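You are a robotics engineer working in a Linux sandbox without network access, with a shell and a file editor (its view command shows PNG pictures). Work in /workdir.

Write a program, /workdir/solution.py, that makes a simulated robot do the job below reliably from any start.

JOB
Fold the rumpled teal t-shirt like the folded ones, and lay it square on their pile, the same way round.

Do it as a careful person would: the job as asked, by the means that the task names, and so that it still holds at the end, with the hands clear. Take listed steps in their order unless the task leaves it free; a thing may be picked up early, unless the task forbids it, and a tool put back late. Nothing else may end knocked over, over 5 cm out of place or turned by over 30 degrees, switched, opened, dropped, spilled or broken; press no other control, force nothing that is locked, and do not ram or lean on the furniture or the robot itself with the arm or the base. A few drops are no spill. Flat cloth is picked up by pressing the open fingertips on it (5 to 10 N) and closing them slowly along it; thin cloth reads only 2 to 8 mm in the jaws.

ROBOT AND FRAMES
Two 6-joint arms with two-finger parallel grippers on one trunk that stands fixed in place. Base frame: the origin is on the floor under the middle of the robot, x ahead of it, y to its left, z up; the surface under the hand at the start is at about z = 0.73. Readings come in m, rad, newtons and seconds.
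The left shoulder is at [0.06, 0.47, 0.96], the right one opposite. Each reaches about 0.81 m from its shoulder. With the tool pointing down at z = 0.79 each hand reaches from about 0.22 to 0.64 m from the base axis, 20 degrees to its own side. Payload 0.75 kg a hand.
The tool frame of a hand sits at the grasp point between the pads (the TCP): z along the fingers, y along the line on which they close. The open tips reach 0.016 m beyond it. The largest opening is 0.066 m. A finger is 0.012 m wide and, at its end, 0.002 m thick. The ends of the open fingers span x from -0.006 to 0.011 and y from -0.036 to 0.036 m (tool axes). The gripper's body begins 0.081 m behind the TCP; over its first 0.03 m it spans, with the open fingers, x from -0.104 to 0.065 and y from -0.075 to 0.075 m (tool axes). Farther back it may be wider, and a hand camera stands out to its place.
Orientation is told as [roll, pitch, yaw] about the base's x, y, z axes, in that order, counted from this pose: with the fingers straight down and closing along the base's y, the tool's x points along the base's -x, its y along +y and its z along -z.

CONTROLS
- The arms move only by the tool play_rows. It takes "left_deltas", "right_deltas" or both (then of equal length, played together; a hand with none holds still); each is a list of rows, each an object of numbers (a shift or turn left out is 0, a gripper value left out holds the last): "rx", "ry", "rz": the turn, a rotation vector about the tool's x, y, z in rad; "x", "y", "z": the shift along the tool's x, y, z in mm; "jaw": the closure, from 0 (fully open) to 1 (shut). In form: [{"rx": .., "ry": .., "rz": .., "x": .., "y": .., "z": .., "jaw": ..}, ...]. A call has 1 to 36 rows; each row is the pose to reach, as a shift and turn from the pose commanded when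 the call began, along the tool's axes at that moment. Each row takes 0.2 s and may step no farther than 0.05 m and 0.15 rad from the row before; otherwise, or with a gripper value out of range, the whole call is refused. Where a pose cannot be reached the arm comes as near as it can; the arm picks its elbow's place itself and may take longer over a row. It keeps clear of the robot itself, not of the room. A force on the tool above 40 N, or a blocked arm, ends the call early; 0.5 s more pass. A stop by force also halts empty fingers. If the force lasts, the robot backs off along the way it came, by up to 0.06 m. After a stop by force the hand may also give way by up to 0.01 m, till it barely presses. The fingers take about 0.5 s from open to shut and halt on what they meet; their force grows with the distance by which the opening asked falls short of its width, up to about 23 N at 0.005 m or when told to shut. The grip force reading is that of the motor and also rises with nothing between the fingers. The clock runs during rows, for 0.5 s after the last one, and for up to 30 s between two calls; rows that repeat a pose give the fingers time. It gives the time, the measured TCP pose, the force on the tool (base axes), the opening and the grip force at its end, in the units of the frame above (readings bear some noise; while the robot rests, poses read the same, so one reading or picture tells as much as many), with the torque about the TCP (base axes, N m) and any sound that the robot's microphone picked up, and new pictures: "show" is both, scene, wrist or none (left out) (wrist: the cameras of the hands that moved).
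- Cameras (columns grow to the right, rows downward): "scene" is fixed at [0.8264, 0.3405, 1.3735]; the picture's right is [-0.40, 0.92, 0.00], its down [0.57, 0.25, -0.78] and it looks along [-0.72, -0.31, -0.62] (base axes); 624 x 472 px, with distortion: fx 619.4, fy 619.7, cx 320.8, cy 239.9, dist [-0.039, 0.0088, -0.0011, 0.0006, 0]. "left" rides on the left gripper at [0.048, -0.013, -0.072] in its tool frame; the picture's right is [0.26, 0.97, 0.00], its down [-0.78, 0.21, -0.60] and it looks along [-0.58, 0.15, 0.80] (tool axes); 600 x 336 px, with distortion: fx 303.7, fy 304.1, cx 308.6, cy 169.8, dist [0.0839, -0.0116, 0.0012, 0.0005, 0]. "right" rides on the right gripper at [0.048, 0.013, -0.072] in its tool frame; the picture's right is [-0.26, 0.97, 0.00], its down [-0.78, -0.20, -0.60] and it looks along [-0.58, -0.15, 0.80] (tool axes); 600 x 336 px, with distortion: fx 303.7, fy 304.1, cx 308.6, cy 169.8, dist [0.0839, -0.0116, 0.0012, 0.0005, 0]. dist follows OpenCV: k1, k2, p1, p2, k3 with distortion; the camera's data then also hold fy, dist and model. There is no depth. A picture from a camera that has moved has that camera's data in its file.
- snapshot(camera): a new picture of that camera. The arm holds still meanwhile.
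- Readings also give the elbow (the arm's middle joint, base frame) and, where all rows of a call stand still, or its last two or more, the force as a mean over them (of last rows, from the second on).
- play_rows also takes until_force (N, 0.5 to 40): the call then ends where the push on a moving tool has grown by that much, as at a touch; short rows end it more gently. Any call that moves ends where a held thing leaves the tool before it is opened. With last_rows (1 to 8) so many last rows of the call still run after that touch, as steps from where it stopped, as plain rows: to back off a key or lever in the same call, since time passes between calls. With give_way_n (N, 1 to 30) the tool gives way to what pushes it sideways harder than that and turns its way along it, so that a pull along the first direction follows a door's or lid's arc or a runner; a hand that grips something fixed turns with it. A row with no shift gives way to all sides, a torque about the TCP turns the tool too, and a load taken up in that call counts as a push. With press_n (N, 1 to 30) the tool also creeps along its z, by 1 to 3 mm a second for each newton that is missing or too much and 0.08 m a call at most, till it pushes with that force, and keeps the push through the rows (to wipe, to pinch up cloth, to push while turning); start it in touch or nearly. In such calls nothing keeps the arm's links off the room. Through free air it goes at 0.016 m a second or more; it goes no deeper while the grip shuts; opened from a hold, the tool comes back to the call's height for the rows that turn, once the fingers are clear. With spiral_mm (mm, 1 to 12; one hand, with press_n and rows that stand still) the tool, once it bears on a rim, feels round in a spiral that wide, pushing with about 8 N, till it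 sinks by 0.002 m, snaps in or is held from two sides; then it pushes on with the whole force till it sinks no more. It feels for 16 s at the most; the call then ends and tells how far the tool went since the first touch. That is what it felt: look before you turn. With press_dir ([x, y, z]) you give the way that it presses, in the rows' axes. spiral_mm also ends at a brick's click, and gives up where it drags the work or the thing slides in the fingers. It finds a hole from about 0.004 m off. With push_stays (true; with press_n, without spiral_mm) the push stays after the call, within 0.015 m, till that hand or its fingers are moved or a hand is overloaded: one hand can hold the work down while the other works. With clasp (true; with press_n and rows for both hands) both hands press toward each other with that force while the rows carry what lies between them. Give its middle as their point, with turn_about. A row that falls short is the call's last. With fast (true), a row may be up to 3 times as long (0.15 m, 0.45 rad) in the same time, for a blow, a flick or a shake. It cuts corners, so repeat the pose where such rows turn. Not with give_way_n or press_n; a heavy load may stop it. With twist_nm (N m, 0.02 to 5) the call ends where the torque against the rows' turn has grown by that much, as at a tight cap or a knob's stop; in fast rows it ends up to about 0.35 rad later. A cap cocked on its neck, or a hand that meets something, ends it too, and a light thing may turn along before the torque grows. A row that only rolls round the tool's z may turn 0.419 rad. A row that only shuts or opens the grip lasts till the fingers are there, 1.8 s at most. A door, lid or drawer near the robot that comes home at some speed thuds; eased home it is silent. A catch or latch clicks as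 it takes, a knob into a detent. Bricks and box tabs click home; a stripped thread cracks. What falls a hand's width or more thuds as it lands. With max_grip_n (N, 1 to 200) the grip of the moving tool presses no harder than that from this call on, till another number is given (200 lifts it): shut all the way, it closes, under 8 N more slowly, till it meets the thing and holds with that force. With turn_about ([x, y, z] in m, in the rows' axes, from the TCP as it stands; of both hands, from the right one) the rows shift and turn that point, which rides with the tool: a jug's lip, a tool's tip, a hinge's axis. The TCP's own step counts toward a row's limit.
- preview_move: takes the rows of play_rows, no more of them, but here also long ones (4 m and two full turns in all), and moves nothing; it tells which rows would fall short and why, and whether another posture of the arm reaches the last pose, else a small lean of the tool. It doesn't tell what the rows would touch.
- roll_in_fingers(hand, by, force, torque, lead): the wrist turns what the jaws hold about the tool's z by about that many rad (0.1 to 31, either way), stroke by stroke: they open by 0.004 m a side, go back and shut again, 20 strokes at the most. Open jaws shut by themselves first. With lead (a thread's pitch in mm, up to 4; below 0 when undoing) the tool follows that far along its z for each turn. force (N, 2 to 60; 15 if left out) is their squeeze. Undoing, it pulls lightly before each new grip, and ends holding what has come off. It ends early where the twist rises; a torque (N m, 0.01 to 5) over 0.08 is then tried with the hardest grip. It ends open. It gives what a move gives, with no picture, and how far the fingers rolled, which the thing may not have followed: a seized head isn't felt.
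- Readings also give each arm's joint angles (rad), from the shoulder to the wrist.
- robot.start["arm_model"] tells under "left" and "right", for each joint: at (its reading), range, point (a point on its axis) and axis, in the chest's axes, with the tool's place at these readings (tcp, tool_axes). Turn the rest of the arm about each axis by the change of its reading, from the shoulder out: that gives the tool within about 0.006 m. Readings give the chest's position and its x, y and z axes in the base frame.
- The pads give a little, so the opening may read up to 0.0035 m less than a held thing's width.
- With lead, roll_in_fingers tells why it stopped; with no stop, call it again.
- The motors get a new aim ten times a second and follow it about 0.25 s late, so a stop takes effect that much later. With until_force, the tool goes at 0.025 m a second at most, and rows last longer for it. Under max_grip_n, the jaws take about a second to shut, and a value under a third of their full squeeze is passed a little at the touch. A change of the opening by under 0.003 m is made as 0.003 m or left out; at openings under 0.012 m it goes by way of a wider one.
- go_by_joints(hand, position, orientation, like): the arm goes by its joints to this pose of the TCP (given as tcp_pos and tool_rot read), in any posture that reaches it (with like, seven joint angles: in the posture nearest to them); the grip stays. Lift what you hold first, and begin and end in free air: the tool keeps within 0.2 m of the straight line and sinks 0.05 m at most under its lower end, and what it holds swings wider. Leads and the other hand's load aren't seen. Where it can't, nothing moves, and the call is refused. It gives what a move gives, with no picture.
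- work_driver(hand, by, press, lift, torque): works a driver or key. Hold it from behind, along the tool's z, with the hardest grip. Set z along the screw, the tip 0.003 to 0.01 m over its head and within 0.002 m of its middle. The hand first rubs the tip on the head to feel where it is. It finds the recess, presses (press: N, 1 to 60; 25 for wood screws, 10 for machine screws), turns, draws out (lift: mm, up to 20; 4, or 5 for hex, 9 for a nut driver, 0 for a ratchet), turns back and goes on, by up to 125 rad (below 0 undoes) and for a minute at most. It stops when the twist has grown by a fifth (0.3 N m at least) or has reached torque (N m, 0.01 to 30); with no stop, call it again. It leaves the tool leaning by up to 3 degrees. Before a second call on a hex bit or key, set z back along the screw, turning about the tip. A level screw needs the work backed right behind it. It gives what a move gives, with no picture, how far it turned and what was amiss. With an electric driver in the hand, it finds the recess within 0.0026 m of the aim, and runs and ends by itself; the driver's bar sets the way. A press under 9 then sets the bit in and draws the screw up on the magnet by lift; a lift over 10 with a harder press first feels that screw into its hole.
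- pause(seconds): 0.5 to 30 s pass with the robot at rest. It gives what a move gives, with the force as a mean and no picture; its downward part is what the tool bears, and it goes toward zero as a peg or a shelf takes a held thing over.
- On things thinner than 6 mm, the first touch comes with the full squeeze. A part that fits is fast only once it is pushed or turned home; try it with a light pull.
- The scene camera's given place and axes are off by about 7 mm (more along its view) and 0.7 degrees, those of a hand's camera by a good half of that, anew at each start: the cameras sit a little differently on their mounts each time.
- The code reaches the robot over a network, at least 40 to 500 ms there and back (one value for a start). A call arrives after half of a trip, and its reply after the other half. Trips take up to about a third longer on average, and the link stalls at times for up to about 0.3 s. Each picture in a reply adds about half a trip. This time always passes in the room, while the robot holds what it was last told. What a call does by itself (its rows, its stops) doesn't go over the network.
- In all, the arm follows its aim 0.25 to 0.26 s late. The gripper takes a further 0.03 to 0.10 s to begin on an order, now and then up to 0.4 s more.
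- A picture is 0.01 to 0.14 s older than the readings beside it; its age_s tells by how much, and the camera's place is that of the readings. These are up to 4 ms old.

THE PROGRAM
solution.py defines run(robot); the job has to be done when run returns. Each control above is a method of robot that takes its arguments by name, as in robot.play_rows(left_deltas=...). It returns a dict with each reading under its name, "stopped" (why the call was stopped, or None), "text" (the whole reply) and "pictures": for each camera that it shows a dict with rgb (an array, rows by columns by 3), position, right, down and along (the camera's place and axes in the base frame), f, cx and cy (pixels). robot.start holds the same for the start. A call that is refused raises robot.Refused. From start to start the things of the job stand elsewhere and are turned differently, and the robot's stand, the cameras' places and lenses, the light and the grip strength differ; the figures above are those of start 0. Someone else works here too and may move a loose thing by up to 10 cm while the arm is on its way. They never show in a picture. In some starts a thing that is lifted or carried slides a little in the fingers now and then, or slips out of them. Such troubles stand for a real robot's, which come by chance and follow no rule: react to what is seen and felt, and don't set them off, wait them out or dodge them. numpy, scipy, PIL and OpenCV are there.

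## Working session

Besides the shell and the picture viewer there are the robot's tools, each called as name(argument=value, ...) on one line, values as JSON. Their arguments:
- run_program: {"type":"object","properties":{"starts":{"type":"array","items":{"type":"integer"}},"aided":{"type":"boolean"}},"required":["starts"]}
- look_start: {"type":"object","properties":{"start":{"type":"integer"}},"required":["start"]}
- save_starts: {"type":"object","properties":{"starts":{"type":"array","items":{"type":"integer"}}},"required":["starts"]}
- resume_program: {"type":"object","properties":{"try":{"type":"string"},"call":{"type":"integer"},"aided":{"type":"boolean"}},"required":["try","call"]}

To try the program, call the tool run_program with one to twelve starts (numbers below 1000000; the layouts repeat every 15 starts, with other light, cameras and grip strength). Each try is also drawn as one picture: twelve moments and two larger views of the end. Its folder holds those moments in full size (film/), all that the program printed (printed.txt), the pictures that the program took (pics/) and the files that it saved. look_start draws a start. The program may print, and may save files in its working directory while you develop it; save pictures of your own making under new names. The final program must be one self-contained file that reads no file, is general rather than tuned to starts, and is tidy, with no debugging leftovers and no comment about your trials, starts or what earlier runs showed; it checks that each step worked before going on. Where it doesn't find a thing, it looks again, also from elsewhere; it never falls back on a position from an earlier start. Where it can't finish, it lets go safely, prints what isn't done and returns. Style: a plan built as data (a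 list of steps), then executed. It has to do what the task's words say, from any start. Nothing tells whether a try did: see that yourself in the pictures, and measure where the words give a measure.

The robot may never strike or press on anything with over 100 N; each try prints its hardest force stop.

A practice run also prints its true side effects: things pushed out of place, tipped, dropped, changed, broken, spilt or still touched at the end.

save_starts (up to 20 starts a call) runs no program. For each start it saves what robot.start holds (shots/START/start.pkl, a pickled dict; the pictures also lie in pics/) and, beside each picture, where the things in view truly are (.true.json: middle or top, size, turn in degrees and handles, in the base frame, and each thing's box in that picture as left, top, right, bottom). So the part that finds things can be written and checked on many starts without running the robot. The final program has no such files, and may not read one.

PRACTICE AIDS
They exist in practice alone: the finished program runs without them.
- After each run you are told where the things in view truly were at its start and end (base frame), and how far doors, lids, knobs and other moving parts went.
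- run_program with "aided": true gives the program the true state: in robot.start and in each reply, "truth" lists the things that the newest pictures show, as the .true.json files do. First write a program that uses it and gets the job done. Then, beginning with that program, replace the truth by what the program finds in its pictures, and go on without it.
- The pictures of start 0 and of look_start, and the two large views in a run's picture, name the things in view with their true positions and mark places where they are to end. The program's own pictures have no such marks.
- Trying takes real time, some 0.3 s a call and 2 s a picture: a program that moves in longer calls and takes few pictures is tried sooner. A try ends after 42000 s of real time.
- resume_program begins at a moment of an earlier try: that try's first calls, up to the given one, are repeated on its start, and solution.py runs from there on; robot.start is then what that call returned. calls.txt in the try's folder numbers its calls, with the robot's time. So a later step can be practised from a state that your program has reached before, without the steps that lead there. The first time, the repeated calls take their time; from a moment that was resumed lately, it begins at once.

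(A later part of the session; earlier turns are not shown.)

```bash
cd /workdir; ls; ls dev src runs | head -150; wc -l src/*.py; cat dev/mk.sh dev/y.py dev/x7.py dev/wrap.py
```

```text
__pycache__
dev
mont.py
pics
runs
shots
solution.py
src
src_old
src_s1
src_s2
src_s3
src_s4
src_s5
src_s6
src_s7
start0
viz
dev:
base0.py
base1.py
c1.py
c2.py
c3.py
cal0.py
cal1.py
cal2.py
chain.py
chain2.py
dry.py
e1.py
e2.py
e3.py
e4.py
e5.py
e6.py
e7.py
err_31.pkl
err_46.pkl
f0.py
f1.py
f10.py
f11.py
f12.py
f13.py
f14.py
f15.py
f16.py
f17.py
f18.py
f19.py
f2.py
f20.py
f3.py
f4.py
f5.py
f6.py
f7.py
f8.py
f9.py
fake.py
fake_truth.py
g1.py
g1.sh
g10.py
g11.py
g12.py
g2.py
g3.py
g4.py
g5.py
g6.py
g7.py
g8.py
g9.py
h1.py
h2.py
h3.py
h4.py
h5.py
h6.py
h7.py
h8.py
i0.py
i1.py
i2.py
i3.py
i4.py
i5.py
mk.sh
sheet.py
sub.py
t1.py
t10.py
t2.py
t3.py
t4.py
t5.py
t6.py
t7.py
t8.py
t9.py
v1.py
v10.py
v2.py
v3.py
v4.py
v5.py
v6.py
v7.py
v8.py
v9.py
vis0.py
why.py
wrap.py
x1.py
x2.py
x3.py
x4.py
x5.py
x6.py
x7.py
x8.py
x9.py
y.py

runs:
003_start1
004_start1
005_start0
005_start10
005_start11
005_start12
005_start13
005_start14
005_start2
005_start3
005_start4
005_start5
005_start7
005_start8
006_start17
006_start2
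006_start32
006_start47
006_start62
006_start77
007_start17
007_start2
007_start32
007_start47
007_start62
007_start77
008_start17
008_start2
008_start32
008_start47
008_start62
008_start79
009_start1
009_start16
009_start31
009_start46
009_start61
009_start76
010_start1
010_start16
010_start31
  280 src/p1_arm.py
  260 src/p2_view.py
  293 src/p3_find.py
  335 src/p4_plan.py
  597 src/p5_job.py
 1765 total
#!/bin/bash
cd /workdir; cat src/p*.py dev/wrap.py "${@/#/dev/}" > solution.py
RESTORE = False; LIMIT = 175
def vary(): pass
plain_run, plain_print = run, print
def instrument(robot):
    global PLAN, print
    def print(*a): note(*a)
    def wrap(name, before=None, after=None):
        inner = getattr(Job, name)
        def outer(job, *a, **k):
            old = robot.tag
            if before: before(job, *a, **k)
            try: return inner(job, *a, **k)
            finally:
                if after: after(job, *a, **k)
                robot.tag = old
        setattr(Job, name, outer)
    def tag(t): return lambda job, *a, **k: setattr(robot, 'tag', t)
    def looked(job):
        if job.cloth is not None: note(f'  [{len(robot.log)-1}] {(time.time()-T0)/60:.0f}min', seen(job))
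        save(job, robot)
        if time.time()-T0 > LIMIT*60: raise TimeoutError
    def made(job, r): robot.arms = job.arms; JOB.append(job); RESTORE and restore(job); SETUP(job)
    wrap('__init__', after=made); wrap('look', tag('look'), looked); wrap('survey', tag('survey'))
    wrap('measure_pile', tag('pile'), lambda job, near: job.pile and note('    pile', np.round(job.pile.middle, 3), round(np.degrees(np.angle(job.pile.collar))), rigid(robot)))
    wrap('perform', lambda job, move, *a, **k: note(f'    cost {move.effort:.1f}+{move.drawback:.1f}', np.round([move.holds[0].middle, move.holds[-1].middle], 2), np.degrees(np.angle([move.holds[0].line, move.holds[-1].line])).round()))
    wrap('slide', lambda job, sl, move: note(f'    [{len(robot.log)}] slide {"P" if sl.touch is PUSH else "D"}{next(iter(move.poses[0])).name[0]}{move.effort:.0f} sh{len(job.shunned)}', np.round((move.holds[0]-job.board.middle)/job.board.collar, 3), np.round((move.holds[1]-move.holds[0])/job.board.collar, 3), '->', np.round(sl.board.middle, 3), round(np.degrees(np.angle(sl.board.collar)))))
    wrap('pinch', after=lambda job, poses, o: note('    grip', [a.width for a in poses]))
    wrap('let_go', lambda job, arms, *a: note('    held', [a.width for a in arms]))
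    wrap('pull_taut', after=lambda job, *a: note('    span', round(np.linalg.norm(np.subtract(*[a.goal.position + FINGERTIP * a.goal.axes[:, 2] for a in job.arms])), 3)))
    for step in PLAN: wrap(step.act.__name__, tag(step.act.__name__))
    PLAN = [s._replace(act=getattr(Job, s.act.__name__), name=s.act.__name__) for s in PLAN]
LIMIT = 200; JOB = []; RESTORE = True; SETUP = lambda job: None
def run(robot):
    robot = Logged(robot); instrument(robot); vary()
    try: plain_run(robot)
    except TimeoutError: note('TIME')
    except Exception: note(traceback.format_exc()[-900:]); plain_print('CRASH')
    finally:
        save(JOB[0], robot); note(teal_truth(robot), rigid(robot))
    plain_print(' '.join(l.strip()[:12] for l in open('notes.txt') if l[0] not in ' {' or 'setback' in l))


# ==== development wrapper
import os, pickle, time, builtins
np.set_printoptions(precision=3, suppress=True, linewidth=160)
START = int(os.getcwd().split('start')[-1].split('_')[0]) if 'start' in os.getcwd() else 0
T0 = time.time()
def trace(*a):
    with open('trace.txt', 'a') as f: builtins.print(*a, file=f)
class Logged:
    def __init__(s, robot):
        s.r, s.start, s.Refused, s.log, s.tag, s.arms = robot, robot.start, robot.Refused, [dict(robot.start, tag='start')], '', ()
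    def play_rows(s, **k):
        o = s.r.play_rows(**k); n = len(k.get('left_deltas') or k.get('right_deltas'))
        s.log.append(dict(o, tag=s.tag, goal={a.name: tuple(a.goal) for a in s.arms}))
        extra = [f'{k}:{v}' for k, v in o.items() if not any(k.endswith(e) for e in ('_tcp_pos','_tool_rot','_force',' force','_moment','_width',' angles','_elbow','z of','position','axes','truth','pictures','text','time_s','goal','tag')) and v is not None]
        trace(f"[{len(s.log)-1}] {s.tag} n={n} t={o.get('time_s')} real={time.time()-T0:.0f}", *[f"{a.name[0]}:{a.goal.position} e={(np.array(o[a.name+'_tcp_pos'])-a.command.position)*1000} F={o[a.name+'_ft_force']} w={o[a.name+'_gripper_width']}" for a in s.arms if a.name+'_deltas' in k], *extra, *[x for x in o.get('pictures') or {}])
        return o
    def go_by_joints(s, **k):
        o = s.r.go_by_joints(**k); s.log.append(dict(o, tag=s.tag)); h = k['hand']
        trace(f"[{len(s.log)-1}] joints t={o.get('time_s')} e={(np.array(o[h+'_tcp_pos'])-k['position'])*1000}")
        return o
def save(job, robot):
    pickle.dump(robot.log, open('log.pkl', 'wb'))
    pickle.dump(dict(errors=[a.errors for a in job.arms], fingers=[a.fingers for a in job.arms], table=job.table, pile=job.pile and tuple(job.pile), home=job.home and tuple(job.home)), open('state.pkl', 'wb'))
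import glob, traceback
def begin(robot):
    robot = Logged(robot); job = Job(robot); robot.arms = job.arms
    return robot, job
def restore(job):
    old = sorted(glob.glob(f'/workdir/runs/*_start{START}/state.pkl'))
    if not old: return False
    S = pickle.load(open(old[0], 'rb')); job.table = S['table']; job.pile = job.home = Folded(*S.get('home', S['pile'])); job.board = job.board_home = Folded(job.pile.middle + job.pile.collar * (0.005 + 0.005j), job.pile.collar, 0.21, 0.25, 0.738)
    for a, e, f in zip(job.arms, S['errors'], S['fingers']): a.errors, a.fingers, a.walls = e, f, far_edges(job.table); a.stay()
    return True
def seen(job):
    c, f, p = job.cloth, job.front, job.package
    s = f'A {c.area:.3f}' + ('' if c.whole else ' part') + (' hem' if job.hem is not None else '')
    for n, f in (('flat', f), ('half', job.half)):
        if f: s += f' {n} L {f.length:.3f} hw {f.half_width(1):.3f} {f.half_width(-1):.3f} bow {f.bow:.3f} emb {((c.emblem-f.neck)/f.way).imag:.3f} over {((f.cloth.outline-f.neck)/f.way).real.max():.3f}'
    if p: s += f' pkg {p.width:.3f}x{p.length:.3f} out {beyond(p, c.outline).max():.3f}'
    if p and job.on_pile: s += f' off {np.round((p.middle-job.pile.middle)/job.pile.collar, 3)} {np.angle(p.collar/job.pile.collar):.2f}'
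    return s
def note(*a):
    trace('##', *a)
    with open('notes.txt', 'a') as f: builtins.print(*a, file=f)
def rigid(robot):
    tr = {x['name']: x for o in robot.log for x in o.get('truth', [])}
    return ' '.join(f"{k.split()[-2 if 'shirt' in k else -1][0]}{tr[k]['centre'][:2]}{tr[k]['yaw']:.0f}" for k in ('linen board', 'folded orange t-shirt') if k in tr)
def teal_truth(robot):
    for o in robot.log[::-1]:
        for t in o.get('truth', []):
            if 'teal' in t['name']: return {k: t[k] for k in ('centre', 'corners', 'top_z', 'neck') if k in t}
```

```bash
cd /workdir; cat src/p5_job.py
```

```text
# ---------------------------------------------------------------- the job

def mirrored(*points):
    return np.r_[points, np.conj(points)]


STRING = Drape(0.0, [(0.5, 0.53), (0.36, 0.39), (0.04, 0.06), (0.0, 0.025)], mirrored(0.02j, 0.25 + 0.07j, 0.48 + 0.03j))
SHAKE = Drape(0.44, [(0.34, 0.33), (0.29, 0.22), (0.0, 0.025)], mirrored(0.22j, 0.27 + 0.17j))
FLATTEN = Drape(0.29, [(0.16, 0.48), (0.36, 0.47), (0.36, 0.47), (0.33, 0.35), (0.04, 0.05), (0.0, 0.02)],
                mirrored(-0.025 + 0.16j, 0.33 + 0.19j, 0.44 + 0.1j))
# The rows for each leg of FLATTEN: it swings the shirt out beyond the hands' reach before it is drawn flat.
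FLING = (2, 2, 1, 9, 2)
HALVE = Drape(None, [(0.24, 0.255), (0.03, 0.05), (0.0, 0.025)], mirrored(-0.025 + 0.11j, 0.135j, 0.1 + 0.145j, 0.2 + 0.11j))
HALF_OUTLINE = mirrored(-0.02, -0.02 + 0.08j, -0.02 + 0.16j, 0.06 + 0.195j, 0.12 + 0.22j, 0.15 + 0.18j, 0.18 + 0.14j, 0.215 + 0.06j, 0.21)
STACK = Drape(None, [(0.28, 0.295), (0.14, 0.15), (0.04, 0.05), (0.0, 0.022)], None, 0.25)
TUCK = Drape(None, STACK.way[1:], None, 0.04)

# How cloth is pinched: the opening, how far below the surface the fingertips are sent, and the least
# that the jaws read when they hold enough layers.
Grip = namedtuple("Grip", "opening depth thickness")
TIP_GRIP, HEM_GRIP = Grip(0.04, -0.001, 0.001), Grip(0.035, 0.004, 0.001)
SIDE_GRIP, STACK_GRIP, TUCK_GRIP = Grip(0.042, 0.006, 0.0024), Grip(0.054, 0.008, 0.0042), Grip(0.046, 0.007, 0.0024)

# Counted outward from the pile's side: the line at which the first side is taken, with the shirt in the middle, and
# where it is let go; the same for the second side, which is taken where it lies. The first fold rolls inward then.
STACK_TAKE, STACK_LEAVE, TUCK_TAKE, TUCK_LEAVE = -0.016, 0.005, -0.04, -0.017
# The share of its length, from the hem, at which the shirt is halved, and how far from its ends the half is taken.
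HALVING_SHARE, END_INSET, FOLD_SPAN = 0.48, 0.022, 0.162
# The folds draw the shirt's collar in, so it is set down this far toward the pile's collar.
STACK_AHEAD = 0.014
# The rounded edges of a shirt on the pile make it look this much smaller all round.
ROUNDING = 0.006
HEM_INSET, FOLD_STRETCH, LONGEST_SPAN, MOST_EFFORT = 0.001, 0.009, 0.5, 60
# A hand that presses down slides away from its shoulder by this share of the way that it is held back.
SPLAY = 0.6
TAUT_FORCE, SLIDE_EFFORT, MOST_SLIDES = 14, 10, 12
# How far the pile may be turned while the shirt is folded onto it.
SLANTS = np.radians(np.arange(-60, 76, 15))


def shifted(poses, shift):
    return {arm: Pose(pose.position + shift, pose.axes) for arm, pose in poses.items()}


def parted(poses, shift):
    """The left hand shifted this way and the right hand the other."""
    return {arm: Pose(pose.position + at(arm.side * shift, 0.0), pose.axes) for arm, pose in poses.items()}


def crush(clearance):
    """Grows from 0 as cloth lies closer to the board than this."""
    return excess((0.024 - clearance) / 0.007) + excess((0.052 - clearance) / 0.035)


def ring(middle, radius):
    return middle + radius * np.exp(0.25j * np.pi * np.arange(8))


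class Job:
    """What the robot knows of the table, and the steps and tests that PLAN is made of."""

    def __init__(self, robot):
        self.body = Body(robot)
        self.arms = self.body.arms
        self.samples = {}
        self.table = self.pile = self.home = self.board = self.board_home = None
        self.cloth = self.hem = self.front = self.half = self.package = None
        self.shunned = []
        self.on_pile = self.pile_moved = False
        self.loose = 0
        self.widest = SHAKE.span

    # -------------------------------------------------------- looking

    def travel(self, poses, opening, show=None):
        """Bring hands to these poses through free air; a hand that is not needed, or might meet the other, rests first."""
        gaps = [gap({arm: by_joints(arm, arm.goal, pose, share) for arm, pose in poses.items()}) for share in np.linspace(0, 1, 9)]
        close = min(gaps) < min(0.2, gaps[0], gaps[-1])
        rests = {arm: posture(arm, *OVERVIEWS[-1]) for arm in self.arms if close or arm not in poses}
        rests = {arm: rest for arm, rest in rests.items() if rows_needed(arm.goal, rest) > 0.5}
        stopped = (rests and self.body.move(Way(rests), between=by_joints)
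                   or self.body.move(Way(poses, opening), Way(poses), between=by_joints, show=show))
        if stopped:
            raise Setback(stopped)

    def view_from(self, poses):
        self.travel(poses, JAW_SPAN, "wrist")
        views = self.body.views()
        self.samples.update((view.arm, view) for view in views)
        return views

    def views_from(self, postures):
        return [view for numbers in postures for view in self.view_from({arm: posture(arm, *numbers) for arm in self.arms})]

    def close_views(self, points, z, count, earlier=()):
        arm, views = min(self.arms, key=lambda arm: abs(flat(arm.shoulder) - points.mean())), list(earlier)
        for _ in range(count):
            views += self.view_from({arm: vantage(self.samples[arm], points, z, views)})
        return views

    def survey(self):
        """Calibrate the arms and find the table and the pile; a second round looks from other places."""
        views = []
        for offset in (0, (-0.02, 0.03, -0.01, 0.15, 0.05, -0.05)):
            views += self.views_from(np.add(SURVEY, offset))
            for arm in self.arms:
                mask_fingers(arm, views)
            table = find_table(views) if len(calibrate(self.arms, views)) >= 10 else None
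            near = None if table is None else spot_pile(views, table)
            if near is not None:
                for arm in self.arms:
                    arm.walls = far_edges(table)
                self.measure_pile(near)
                self.table = table
                return
        raise Setback("the table or the pile cannot be made out")

    def measure_pile(self, near):
        """Find the pile and its board close to a point: by its orange shirt, or by the teal one once that covers it."""
        views = []
        for radius in (0.14, 0.19, 0.24):
            views = self.close_views(ring(near, radius), TABLE_Z + 0.06, 2 if views else 3, views)
            pile = self.pile_under_shirt(views) if self.on_pile else find_pile(views, near, self.pile and self.pile.collar)
            if pile:
                board = find_board(views, pile)
                guess = carried(self.board, self.pile, pile) if self.board else pile._replace(width=BOARD_WIDTH, length=BOARD_LENGTH)
                self.pile, self.board = pile, board or guess
                if board:
                    break
        if not pile:
            raise Setback("the pile cannot be made out")
        if not (self.pile_moved or self.on_pile):
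            self.home, self.board_home = self.pile, self.board

    def pile_under_shirt(self, views):
        cloth = Cloth(views, self.cloth.z)
        package = cloth.folded(self.pile.collar) if cloth.whole else None
        if package is None:
            return None
        pile = carried(self.pile, self.package, package)
        self.cloth, self.package = cloth, package
        return pile

    def look(self):
        """Find the shirt and work out how it lies."""
        if self.table is None:
            self.survey()
        self.hem = self.front = self.half = self.package = None
        if self.on_pile:
            self.cloth = Cloth(self.close_views(ring(self.pile.middle, 0.16), self.pile.top, 3), self.pile.top + 0.018)
            self.on_pile = self.cloth.area > 0 and (self.cloth.inside(ring(self.pile.middle, 0.06)) > 0).any()
        if self.on_pile:
            self.package = self.cloth.folded(self.pile.collar)
        else:
            views = self.views_from(OVERVIEWS)
            self.cloth = Cloth(views)
            if not self.cloth.whole:
                views += self.views_from([numbers for numbers in SURVEY if numbers not in OVERVIEWS])
                self.cloth = Cloth(views)
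            if self.cloth.area < 0.008:
                raise Setback("the shirt cannot be found")
            if self.cloth.area < 0.055:
                self.cloth = Cloth(views, TABLE_Z + 0.02)
            elif self.cloth.area < 0.095:
                self.half = Cloth(views, TABLE_Z + 0.01).front(SHIRT_LENGTH / 2 + 0.01)
            if self.is_pile_home():
                self.hem, self.front = self.cloth.hem(), self.cloth.front(SHIRT_LENGTH)

    def room(self):
        """How far each cell of ROOM_GRID lies inside the table's edge and clear of the pile and its way home."""
        return np.min([self.table] + [beyond(board, ROOM_GRID.points) - 0.025 for board in self.lane(self.home) + [self.board]]
                      + [-0.03 - wall.beyond(ROOM_GRID.points) for wall in self.body.left.walls], 0)

    # -------------------------------------------------------- tests

    @property
    def width(self):
        return self.pile.width + 2 * ROUNDING

    @property
    def length(self):
        return self.pile.length + 2 * ROUNDING

    @property
    def fold_line(self):
        """How far from its middle the shirt's first side is folded."""
        return self.width / 2 + STACK_TAKE

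    def is_pile_home(self):
        return all(abs(now.middle - home.middle) < 0.033 and abs(np.angle(now.collar / home.collar)) < 0.3
                   for now, home in ((self.pile, self.home), (self.board, self.board_home)))

    def is_at_hand(self):
        return not self.on_pile and self.is_pile_home() and self.pinch_effort(*self.cloth.tips(0.024), LOOSE) < 20

    def shows_hem(self):
        return self.hem is not None

    def lies_face_up(self):
        return self.front is not None

    def is_halved(self):
        half = self.half
        return (half is not None and abs(half.length - self.length) < 0.024 and half.bow < 0.012
                and ((half.cloth.outline - half.neck) / half.way).real.max() < 0.018)

    def is_folded(self):
        package = self.package
        return (package is not None and abs(package.width - self.width) < 0.028 and abs(package.length - self.length) < 0.03
                and beyond(package, self.cloth.outline).max() < 0.02)

    def is_ready_to_stack(self):
        return self.is_halved() and self.next_draw() is None

    def is_half_stacked(self):
        """Whether the shirt lies on the pile with one side folded under and the print still over toward that side."""
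        emblem, pile = self.cloth.emblem, self.pile
        if not (self.on_pile and self.loose) or emblem is None:
            return False
        place = (emblem - pile.middle) / pile.collar - (self.length / 2 - NECK_TO_PRINT)
        folded = self.cloth.reach(emblem + pile.collar * np.linspace(-0.04, 0.08, 13), -1j * self.loose * pile.collar)
        return abs(place.real) < 0.05 and 0.012 < -self.loose * place.imag < 0.08 and np.abs(folded - self.fold_line).max() < 0.045

    def is_stacked(self):
        if self.is_half_stacked() or not self.is_folded():
            return False
        misses = (corners_of(self.package) - corners_of(self.pile._replace(width=self.width, length=self.length))) / self.pile.collar
        return max(np.abs(misses.real).max(), np.abs(misses.imag).max()) < 0.032

    def is_done(self):
        return self.is_stacked() and self.is_pile_home()

    # -------------------------------------------------------- handling cloth

    def pinch(self, poses, grip):
        """Press the open fingertips on the cloth and close them along it; a hand that gets too little goes deeper."""
        body = self.body
        poses = {arm: Pose(pose.position + 0.008 * abs(pose.axes[2, 0]) * UP, pose.axes) for arm, pose in poses.items()}
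        self.travel(shifted(poses, 0.14 * UP), grip.opening)
        if body.move(Way(shifted(poses, 0.035 * UP), rows=4), show="wrist") or not all([arm.settle() for arm in poses]):
            raise Setback("the hands cannot get at the shirt")
        if not self.on_pile and self.cloth.has_moved(body.views()):
            raise Setback("the shirt has been moved")
        lacking = poses
        for depth in grip.depth + np.array([0.0, 0.004, 0.008]):
            down = {arm: Pose(pose.position + at(SPLAY * (depth + 0.003) * unit(flat(arm.shoulder - pose.position)), -depth), pose.axes)
                    for arm, pose in lacking.items()}
            if body.move(Way(shifted(lacking, 0.008 * UP), grip.opening), Way(down, rows=2), Way(down), Way(down, 0.0)):
                body.move(Way({arm: arm.goal for arm in lacking}, 0.0))
            lacking = {arm: pose for arm, pose in lacking.items() if not grip.thickness <= arm.width < 0.6 * grip.opening}
            if not lacking:
                return
        if not all(0.001 <= arm.width < 0.6 * grip.opening for arm in lacking):
            raise Setback("a pinch came up empty")

    def let_go(self, arms, away=0j):
        """Open the hands where they are, then take them up."""
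        poses = {arm: arm.goal for arm in arms}
        if self.body.move(Way(poses, 0.03), Way(shifted(poses, at(away, 0.025)), rows=2), Way(shifted(poses, at(away, 0.14)))):
            self.body.move(Way({arm: Pose(arm.goal.position + 0.1 * UP, arm.goal.axes) for arm in arms}, 0.03))

    def withdraw(self):
        """Open and raise whichever hand is down at the table."""
        low = [arm for arm in self.arms if arm.pose().position[2] < TABLE_Z + 0.13]
        if low:
            self.let_go(low)

    def pull_taut(self, poses, line, most):
        """Part the hands until the cloth between them pulls; returns how far each went."""
        self.body.move(Way(parted(poses, 0.015 * line), rows=2))
        self.body.move(Way(parted(poses, most * line)), until_force=TAUT_FORCE)
        return np.mean([arm.side * (flat(arm.goal.position - pose.position) / line).real for arm, pose in poses.items()]) * line

    def put_back(self, poses):
        """Go back along a lift that was cut short, and let go where it began."""
        reached = np.argmin([sum(rows_needed(arm.goal, pose) for arm, pose in stop.items()) for stop in poses])
        self.body.move(*map(Way, poses[1:reached][::-1]), Way(shifted(poses[0], 0.02 * UP)))
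        self.let_go(poses[0])

    def perform(self, move, grip, spread=0.0, fling=None):
        """Pinch, lift, lay down and let go. While it hangs, the cloth may be spread by up to so much."""
        if move.effort > MOST_EFFORT:
            raise OutOfReach("the hands cannot do that from here")
        self.pinch(move.poses[0], grip)
        poses, last = move.poses, move.holds[-1]
        stopped = self.body.move(*map(Way, poses[1:move.hang + 1]))
        if stopped:
            self.put_back(poses[:move.hang + 1])
            raise Setback(stopped)
        if spread > 0.03:
            gained = self.pull_taut(poses[move.hang], last.line, spread / 2)
            poses = [parted(stop, gained) for stop in poses]
        if fling:
< truncated lines 296-344 >
...)
            self.perform(move, TIP_GRIP)
            held = move.holds[-1].middle
        self.widest = LONGEST_SPAN

    def shake_out(self):
        """Lift the shirt by its two furthest tips, pull it taut and lay it down again."""
        def afterwards(place):
            return self.pinch_effort(place(0.25 + 0.145j), place(0.25 - 0.145j))

        tips = self.cloth.tips(0.024)
        drape = SHAKE._replace(span=max(abs(tips[0] - tips[1]), 0.28))
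        move = cheapest(plan_drape(self.arms, self.room(), pinch, drape, 1, afterwards, LOOSE) for pinch in self.takes(*tips, LOOSE))
        self.perform(move, TIP_GRIP, self.widest - drape.span)

    def lay_flat(self):
        """Lift the shirt by the corners of its hem and lay it down with the print on top."""
        def afterwards(place):
            return self.pinch_effort(place(0.2 + 0.145j), place(0.2 - 0.145j))

        way, emblem = unit(self.hem[-1] - self.hem[0]), self.cloth.emblem
        first, last = self.hem[0] + way * (0.014 + 1j * HEM_INSET), self.hem[-1] + way * (-0.014 + 1j * HEM_INSET)
        face_up = emblem is not None and ((emblem - first) / way).imag > 0.18 and self.cloth.reach(emblem, 1j * way) > 0.08
        move = cheapest(plan_drape(self.arms, self.room(), pinch, FLATTEN, np.sign((pinch.line / way).real) * (-1 if face_up else 1),
                                   afterwards) for pinch in self.takes(first, last))
        self.perform(move, HEM_GRIP, fling=FLING)

    def halve(self):
        """Lift the shirt across its middle and lay it down on its lower half, clear of the pile's way."""
        def afterwards(place):
            return self.onward(place, *self.stations).min(-1)

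        front = self.front
        sides = (front.place(HALVING_SHARE * front.length + 1j * side * (front.half_width(side) - 0.014)) for side in (1, -1))
        self.perform(cheapest(plan_drape(self.arms, self.room(), pinch, HALVE._replace(span=pinch.span + FOLD_STRETCH),
                                         np.sign((1j * front.way / pinch.line).real), afterwards)
                              for pinch in self.takes(*sides)), SIDE_GRIP)

    def stack_holds(self, pile, side, hand, span, ahead=0.0):
        """The holds with which a halved shirt, taken by the fold line of one side, is laid on a pile.

        `hand` is 1 if the left hand has the collar's end, else -1. The shirt is laid so far to that side
        that the other fold line comes to lie where it can be pinched.
        """
        middle = pile.middle + pile.collar * (ahead + 1j * side * (self.width / 2 + STACK_LEAVE))
        return drape_holds(STACK._replace(span=span + FOLD_STRETCH), middle, hand * pile.collar, side * hand, pile.top)

    def tuck_holds(self, pile, side, hand, span, ahead=0.0):
        """The holds with which the side that hangs over a pile's edge is folded under."""
        middle = pile.middle + pile.collar * (ahead + 1j * side * (self.width / 2 + TUCK_LEAVE))
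        return drape_holds(TUCK._replace(span=span + FOLD_STRETCH), middle, hand * pile.collar, side * hand, pile.top)

    def key_holds(self, pile):
        """The first and last holds of both folds onto a pile, for each first side and hand that may be used."""
        return {(side, hand): self.tuck_holds(pile, -side, hand, FOLD_SPAN)[::-2] + self.stack_holds(pile, side, hand, FOLD_SPAN)[::3]
                for side in (1, -1) for hand in (1, -1)}

    def stack_efforts(self, pile):
        return {key: effort(self.arms, holds, ALOFT, pile) for key, holds in self.key_holds(pile).items()}

    def onward(self, place, goals, costs):
        """How hard it is to draw the pile to each goal and fold a halved shirt onto it there.

        `place` gives the points of one or more such shirts on the table, `costs` are the goals' stack_efforts.
        """
        way, efforts = place(1) - place(0), []
        for (side, hand), cost in costs.items():
            pinch = Hold(place(0.1 + 1j * side * self.fold_line), TABLE_Z, hand * way, FOLD_SPAN)
            efforts.append(np.add.outer(effort(self.arms, [pinch], WRY), cost)
                           + 0.5 * swing_between(np.asarray(pinch.line)[..., None], hand * goals.collar) ** 2)
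        outline = np.array([place(point) for point in HALF_OUTLINE])[..., None]
        clearance = reduce(np.minimum, (beyond(board, point) for board in self.lane(goals) for point in outline))
        return np.min(efforts, 0) + crush(clearance) + 12 * slide_length(self.pile, goals, self.rim_side)

    def stack(self):
        """Lift the halved shirt by one side's fold line and draw it onto the pile, so that this side folds under."""
        half, moves = self.half, []
        for side in (1, -1):
            for hand, pinch in zip((-1, 1), pinches(*half.cloth.ends(half.way, side * self.fold_line, END_INSET))):
                ahead = ((pinch.middle - half.place(half.length / 2)) / half.way).real + STACK_AHEAD
                holds = self.stack_holds(self.pile, side, hand, pinch.span, ahead)
                move = plan_move(self.arms, lifting(pinch, holds[0], STACK.clear), holds, pile=self.pile)
                afterwards = effort(self.arms, self.tuck_holds(self.pile, -side, hand, pinch.span)[::-1], ALOFT, self.pile)
                moves.append(move._replace(drawback=afterwards + crossing(pinch)))
        move = cheapest(moves)
        self.perform(move, STACK_GRIP)
        self.on_pile, self.loose = True, -np.sign(((move.holds[-1].middle - self.pile.middle) / self.pile.collar).imag)

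    def tuck(self):
        """Lift the side that hangs over the pile's edge by its fold line and lay it down folded under.

        The fingertips keep off the pile's rounded edges, by which they would push its top shirt about.
        """
        pile, side, moves = self.pile, self.loose, []
        emblem = (self.cloth.emblem - pile.middle) / pile.collar
        offset = min(self.width / 2 + 0.003, self.width / 2 + TUCK_TAKE - side * emblem.imag)
        ends = (self.cloth.ends(pile.collar, side * offset, END_INSET) - pile.middle) / pile.collar
        ends = np.clip(ends.real, 0.026 - self.length / 2, self.length / 2 - 0.036) + 1j * ends.imag
        ahead = ends.real.mean() + np.clip(self.length / 2 - NECK_TO_PRINT + 0.004 - emblem.real, -0.015, 0.015)
        for hand, pinch in zip((-1, 1), pinches(*pile.middle + pile.collar * ends, pile.top)):
            holds = self.tuck_holds(pile, side, hand, pinch.span, ahead)
            moves.append(plan_move(self.arms, lifting(pinch, holds[0], TUCK.clear), holds, pile=pile))
        self.perform(cheapest(moves), TUCK_GRIP)

    # -------------------------------------------------------- steps with the pile

    @cached_property
    def rim_side(self):
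        """The side of the pile that faces the middle of the table."""
        return np.sign(((ROOM_GRID.points[self.table > 0].mean() - self.home.middle) / self.home.collar).imag)

    @cached_property
    def rim_reach(self):
        return RimReach(self.arms)

    @cached_property
    def stations(self):
        """Places at which both hands can fold a shirt onto the pile, and their stack_efforts: for each way
        that the pile may be turned, those nearest to its home."""
        home, cells = self.home, ROOM_GRID.points[::5, ::5][self.table[::5, ::5] > self.home.length / 2 + 0.01]
        goals = home._replace(middle=cells + np.zeros((len(SLANTS), 1)), collar=home.collar * np.exp(1j * SLANTS)[:, None] + 0 * cells)
        far = np.min([stretch(self.arms, holds) for holds in self.key_holds(goals).values()], 0)
        rows = np.arange(len(SLANTS))[:, None]
        goals = some(goals, (np.argsort(excess(far - 4) + np.abs(cells - home.middle))[:, :60] + rows * len(cells)).ravel())
        costs = self.stack_efforts(goals._replace(middle=goals.middle + 0.01 * unit(home.middle - goals.middle)))
        merits = np.min(list(costs.values()), 0) + 150 * np.abs(goals.middle - home.middle)
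        best = (np.argsort(merits.reshape(-1, 60))[:, :20] + rows * 60).ravel()
        return some(goals, best), {key: cost[best] for key, cost in costs.items()}

    def lane(self, goal):
        """The places that the board passes as it takes the pile to a goal."""
        board, goal = self.board, carried(self.board, self.pile, goal)
        return [goal._replace(middle=goal.middle + share * (board.middle - goal.middle),
                              collar=goal.collar * (board.collar / goal.collar) ** share) for share in (0, 0.2, 0.4, 0.7)]

    def next_slide(self, goal, gain=0.0, cloth=()):
        """The slide that takes the board on toward a goal, keeping it on the table and off these points of cloth,
        and the hand's move for it; None if the board is close enough."""
        def hindrance(boards, points):
            clearance = reduce(np.minimum, (beyond(boards, point) for point in cloth), np.inf)
            nearest = boards.middle.real - (np.abs(boards.collar.real) * BOARD_LENGTH + np.abs(boards.collar.imag) * BOARD_WIDTH) / 2
            return (excess((brink - ROOM_GRID.sample(self.table, boards.middle)) / 0.01) + crush(clearance)
                    + excess((STAND_FRONT + 0.055 - nearest) / 0.01)
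                    + excess((0.02 - ROOM_GRID.sample(self.table, points)) / 0.02).sum(0)
                    + sum(4 * np.exp(-np.abs((points[0] - first) / 0.03) ** 2 - np.abs((points[1] - last) / 0.1) ** 2)
                          for first, last in self.shunned))

        brink, options = min(0.11, ROOM_GRID.sample(self.table, self.board_home.middle)), []
        for slide in islice(iter(partial(first_slide, self.rim_reach, self.board, goal, gain, self.rim_side, hindrance), None), 5):
            inwards = -1j * self.rim_side * np.array([self.board.collar, slide.board.collar])
            options.append((slide, cheapest(poking(arm, slide.points, slide.touch.z, inwards) for arm in self.arms)))
            if options[-1][1].effort < SLIDE_EFFORT:
                break
            self.shunned.append(slide.points)
        return min(options, key=lambda option: option[1].effort, default=None)

    def next_draw(self):
        """The slide toward the best station for the halved shirt; None if the pile lies about as well already."""
        goals, costs = self.stations
        efforts = self.onward(self.half.place, goals, costs)
        gain = self.onward(self.half.place, self.pile, self.stack_efforts(self.pile)).min() - efforts.min()
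        goal = carried(self.board, self.pile, some(goals, efforts.argmin()))
        return self.next_slide(goal, gain / 2, self.cloth.outline[::8]) if gain > 2 else None

    def next_return(self):
        """The slide toward home; if the shirts have shifted on the board, each makes up for half of that."""
        home, under = self.board_home, carried(self.board, self.pile, self.home)
        return self.next_slide(home._replace(middle=(home.middle + under.middle) / 2, collar=unit(home.collar + under.collar)))

    def slide(self, slide, move):
        """Press a fingertip down and take the board along; a slide that hardly moves it is shunned from then on."""
        body, start, touch, (above, first, last, away) = self.body, self.board, slide.touch, move.poses
        arm, aside = next(iter(first)), at(0.015j * self.rim_side * start.collar, 0.0)
        self.travel(above, 0.0)
        if (body.move(Way(shifted(first, aside + 0.012 * UP), rows=10), Way(shifted(first, 0.5 * aside + 0.008 * UP)))
                or not arm.settle() or body.move(Way(shifted(first, 0.005 * UP)), Way(first))):
            self.shunned.append(slide.points)
            raise Setback("the hand cannot get at the board")
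        self.pile_moved = True
        body.move(Way(first, rows=8), Way(last, rows=int(abs(slide.points[1] - slide.points[0]) / touch.step) + 1),
                  press_n=touch.force, press_dir=(-arm.command.axes[2]).tolist())
        rest = {arm: arm.pose()}
        away = shifted(rest, away[arm].position - last[arm].position)
        body.move(Way(shifted(away, -0.09 * UP)), Way(shifted(away, 0.03 * UP)), Way(away, rows=2))
        arm.stay()
        self.measure_pile(slide.board.middle)
        if slide_length(start, self.board, self.rim_side) < 0.25 * slide_length(start, slide.board, self.rim_side):
            self.shunned.append(slide.points)

    def move_pile(self, next_slide):
        self.measure_pile(self.pile.middle)
        for slide in islice(iter(next_slide, None), MOST_SLIDES):
            self.slide(*slide)

    def draw_pile(self):
        self.move_pile(self.next_draw)

    def return_pile(self):
        self.move_pile(self.next_return)


# ---------------------------------------------------------------- the plan

# A step is skipped when its result, or that of a later one, shows. It is given up for an earlier one after so many tries.
Step = namedtuple("Step", "name act done tries")

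PLAN = [
    Step("bring the shirt within reach of both hands", Job.fetch, Job.is_at_hand, np.inf),
    Step("string it out if shaking did not help", Job.string_out, Job.is_at_hand, 3),
    Step("shake it out until its hem shows", Job.shake_out, Job.shows_hem, 1),
    Step("lay it flat and face up", Job.lay_flat, Job.lies_face_up, 3),
    Step("fold it in half", Job.halve, Job.is_halved, 2),
    Step("draw the pile within reach of both hands", Job.draw_pile, Job.is_ready_to_stack, 4),
    Step("lay it on the pile with one side folded under", Job.stack, Job.is_half_stacked, 3),
    Step("fold the other side under", Job.tuck, Job.is_stacked, 3),
    Step("slide the pile back to its place", Job.return_pile, Job.is_done, np.inf),
]
MOST_STEPS = 36


def execute(job, plan):
    """Look, then take the step after the furthest one whose result shows; returns the steps that are left."""
    left, tries = plan, np.zeros(len(plan))
    for _ in range(MOST_STEPS):
        number = 0
        try:
            job.look()
            ready = [0] + [k + 1 for k, step in enumerate(plan) if step.done(job)]
            left = plan[ready[-1]:]
            if not left:
                break
            number = max((k for k in ready if tries[k] < plan[k].tries), default=0)
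            print(plan[number].name)
            plan[number].act(job)
            tries[number] += 1
            tries[number + 1:] = 0
        except (Setback, job.body.robot.Refused) as setback:
            print(f"  setback: {setback}")
            tries[number] += np.inf if isinstance(setback, OutOfReach) else 0.5
            job.withdraw()
    return left


def run(robot):
    job = Job(robot)
    left = execute(job, PLAN)
    try:
        if left and job.pile_moved and not job.is_pile_home():
            job.return_pile()
        job.travel({arm: posture(arm, *OVERVIEWS[-1]) for arm in job.arms}, JAW_SPAN)
    except (Setback, robot.Refused) as setback:
        print(f"  setback: {setback}")
        job.withdraw()
    print("Not done: " + "; ".join(step.name for step in left) if left else "Done: the shirt lies folded on the pile.")
```

```bash
cd /workdir; sed -n 290,350p src/p5_job.py; cat dev/f0.py
```

```text
            self.put_back(poses[:move.hang + 1])
            raise Setback(stopped)
        if spread > 0.03:
            gained = self.pull_taut(poses[move.hang], last.line, spread / 2)
            poses = [parted(stop, gained) for stop in poses]
        if fling:
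            stopped = self.body.move(*(Way(stop, rows=rows) for stop, rows in zip(poses[move.hang + 1:], fling)), fast=True)
        else:
            stopped = self.body.move(*map(Way, poses[move.hang + 1:]))
        if stopped:
            self.body.move(Way(poses[-1]))
        self.let_go(poses[0], 0.015 * unit(last.middle - move.holds[-2].middle))

    def pinch_effort(self, first, second, leans=ROUGH):
        return np.min([effort(self.arms, [hold], leans) for hold in pinches(first, second)], 0)

    def takes(self, first, second, leans=FINE):
        """The ways of pinching two points that are not much harder than the easiest."""
        holds = pinches(first, second)
        efforts = [effort(self.arms, [hold], leans) for hold in holds]
        return [hold for hold, own in zip(holds, efforts) if own < min(efforts) + 4]

    # -------------------------------------------------------- steps with the shirt

    def fetch(self):
        """Drag the shirt by one end to where both hands can take it."""
        if not (self.on_pile or self.is_pile_home()):
            return self.return_pile()
        places = ROOM_GRID.points[::6, ::6][self.room()[::6, ::6] > 0.05]
        tips, floor = ([self.pile.middle] * 2, self.pile.top) if self.on_pile else (self.cloth.tips(0.024), TABLE_Z)
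        moves = []
        for tip, other in (tips, tips[::-1]):
            apart = np.abs(other - places)
            costs = (self.pinch_effort(places, places + unit(other - places) * np.clip(apart, 0.3, SHAKE.span))
                     + excess((0.38 - apart) / 0.03) + 5 * np.abs(places - tip))
            for arm in self.arms:
                best = np.argmin(costs + excess((np.abs(places - flat(arm.shoulder)) - 0.64) / 0.02))
                holds = [Hold(tip + share * (places[best] - tip), z, unit(places[best] - tip))
                         for share, z in ((0, floor), (0.1, floor + 0.08), (0.5, floor + 0.12), (1, TABLE_Z + 0.025))]
                move = plan_move([arm], holds[:2], holds[2:], LOOSE)
                moves.append(move._replace(drawback=costs[best]))
        self.perform(cheapest(moves), TIP_GRIP)

    def string_out(self):
        """Hang the shirt by one end and lay it out in a line, then by the end that hung lowest."""
        def afterwards(place):
            return self.pinch_effort(place(0.02), place(0.46))

        held = self.cloth.middle
        for again in (False, True):
            if again:
                self.look()
            tip = max(self.cloth.tips(0.018), key=lambda tip: abs(tip - held))
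            arm = min(self.arms, key=lambda arm: abs(tip - flat(arm.shoulder)))
            move = cheapest(plan_drape([arm], self.room(), Hold(tip, TABLE_Z, 1j), STRING, trail, afterwards, LOOSE) for trail in (1, -1))
            self.perform(move, TIP_GRIP)
            held = move.holds[-1].middle
        self.widest = LONGEST_SPAN

    def shake_out(self):
        """Lift the shirt by its two furthest tips, pull it taut and lay it down again."""
import sys,pickle,time,glob,os
exec(''.join(open(f).read() for f in sorted(glob.glob('/workdir/src/p*.py'))))
np.set_printoptions(precision=3,suppress=True,linewidth=170)
MEAN=[np.mean([pickle.load(open(f,'rb'))[k] for f in glob.glob('/workdir/dev/err_*.pkl')],0)*(np.arange(17)<11) for k in (0,1)]
def runs(pre): return sorted(glob.glob('/workdir/runs/'+pre+'*'),key=lambda r:(r[:17],int(r.split('start')[1].split('_')[0])))
def load(run):
    log=pickle.load(open(run+'/log.pkl','rb')); arms=[Arm('left',1),Arm('right',-1)]
    f=f"/workdir/dev/err_{run.split('start')[1].split('_')[0]}.pkl"; E=pickle.load(open(f,'rb')) if os.path.exists(f) else MEAN
    for a,e in zip(arms,E): a.errors=e.copy()
    if os.path.exists(run+'/state.pkl'):
        S=pickle.load(open(run+'/state.pkl','rb'))
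        for a,e,f in zip(arms,S['errors'],S['fingers']): a.errors=e; a.fingers=f
    def views(*idx):
        out=[]
        for i in idx:
            o=log[i]
            for a in arms:
                if a.name in (o.get('pictures') or {}):
                    j=i
                    while a.name+'_tcp_pos' not in log[j]: j-=1
                    a.take_reading(log[j]); v=View(a,o['pictures'][a.name]); v.r,v.g,v.b=np.moveaxis(v.rgb,-1,0); out.append(v)
        return out
    return log,arms,views
class Tile:
    def __init__(s,views,c,half,z=0.735,n=500,label=''):
        for v in views: v.r,v.g,v.b=np.moveaxis(v.rgb,-1,0)
        s.g=Grid(c-half*(1+1j),c+half*(1+1j),2*half/n); s.n=n
        s.im=np.ascontiguousarray(np.stack(mosaic(views,s.g,z,'b','g','r')[:3],-1)[:n,:n][::-1,::-1].astype(np.uint8)); s.text(label)
    def text(s,t,row=0): cv2.putText(s.im,t,(5,18+18*row),0,0.55,(255,255,255),2)
    def px(s,p): i=(p-s.g.low)/s.g.cell; return (int(round(s.n-1-i.imag)),int(round(s.n-1-i.real)))
    def dot(s,p,col=(0,0,255),r=3):
        for q in np.atleast_1d(p): cv2.circle(s.im,s.px(q),r,col,-1)
    def line(s,P,col=(0,0,255),closed=False): cv2.polylines(s.im,[np.array([s.px(p) for p in P])],closed,col,1)
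def sheet(tiles,w=3,name='a'):
    t=[getattr(x,'im',x) for x in tiles]
    while len(t)%w: t.append(t[0]*0)
    cv2.imwrite(f'/workdir/viz/{name}.png',np.vstack([np.hstack(t[i:i+w]) for i in range(0,len(t),w)]))
def teal(o):
    t=[t for t in o.get('truth',[]) if 'teal' in t['name']]; return t[0] if t else None
def box(F): return F.middle+F.collar*(np.array([1,1,-1,-1])*F.length/2+1j*np.array([1,-1,-1,1])*F.width/2)
def state(run): return pickle.load(open(run+'/state.pkl','rb'))
```

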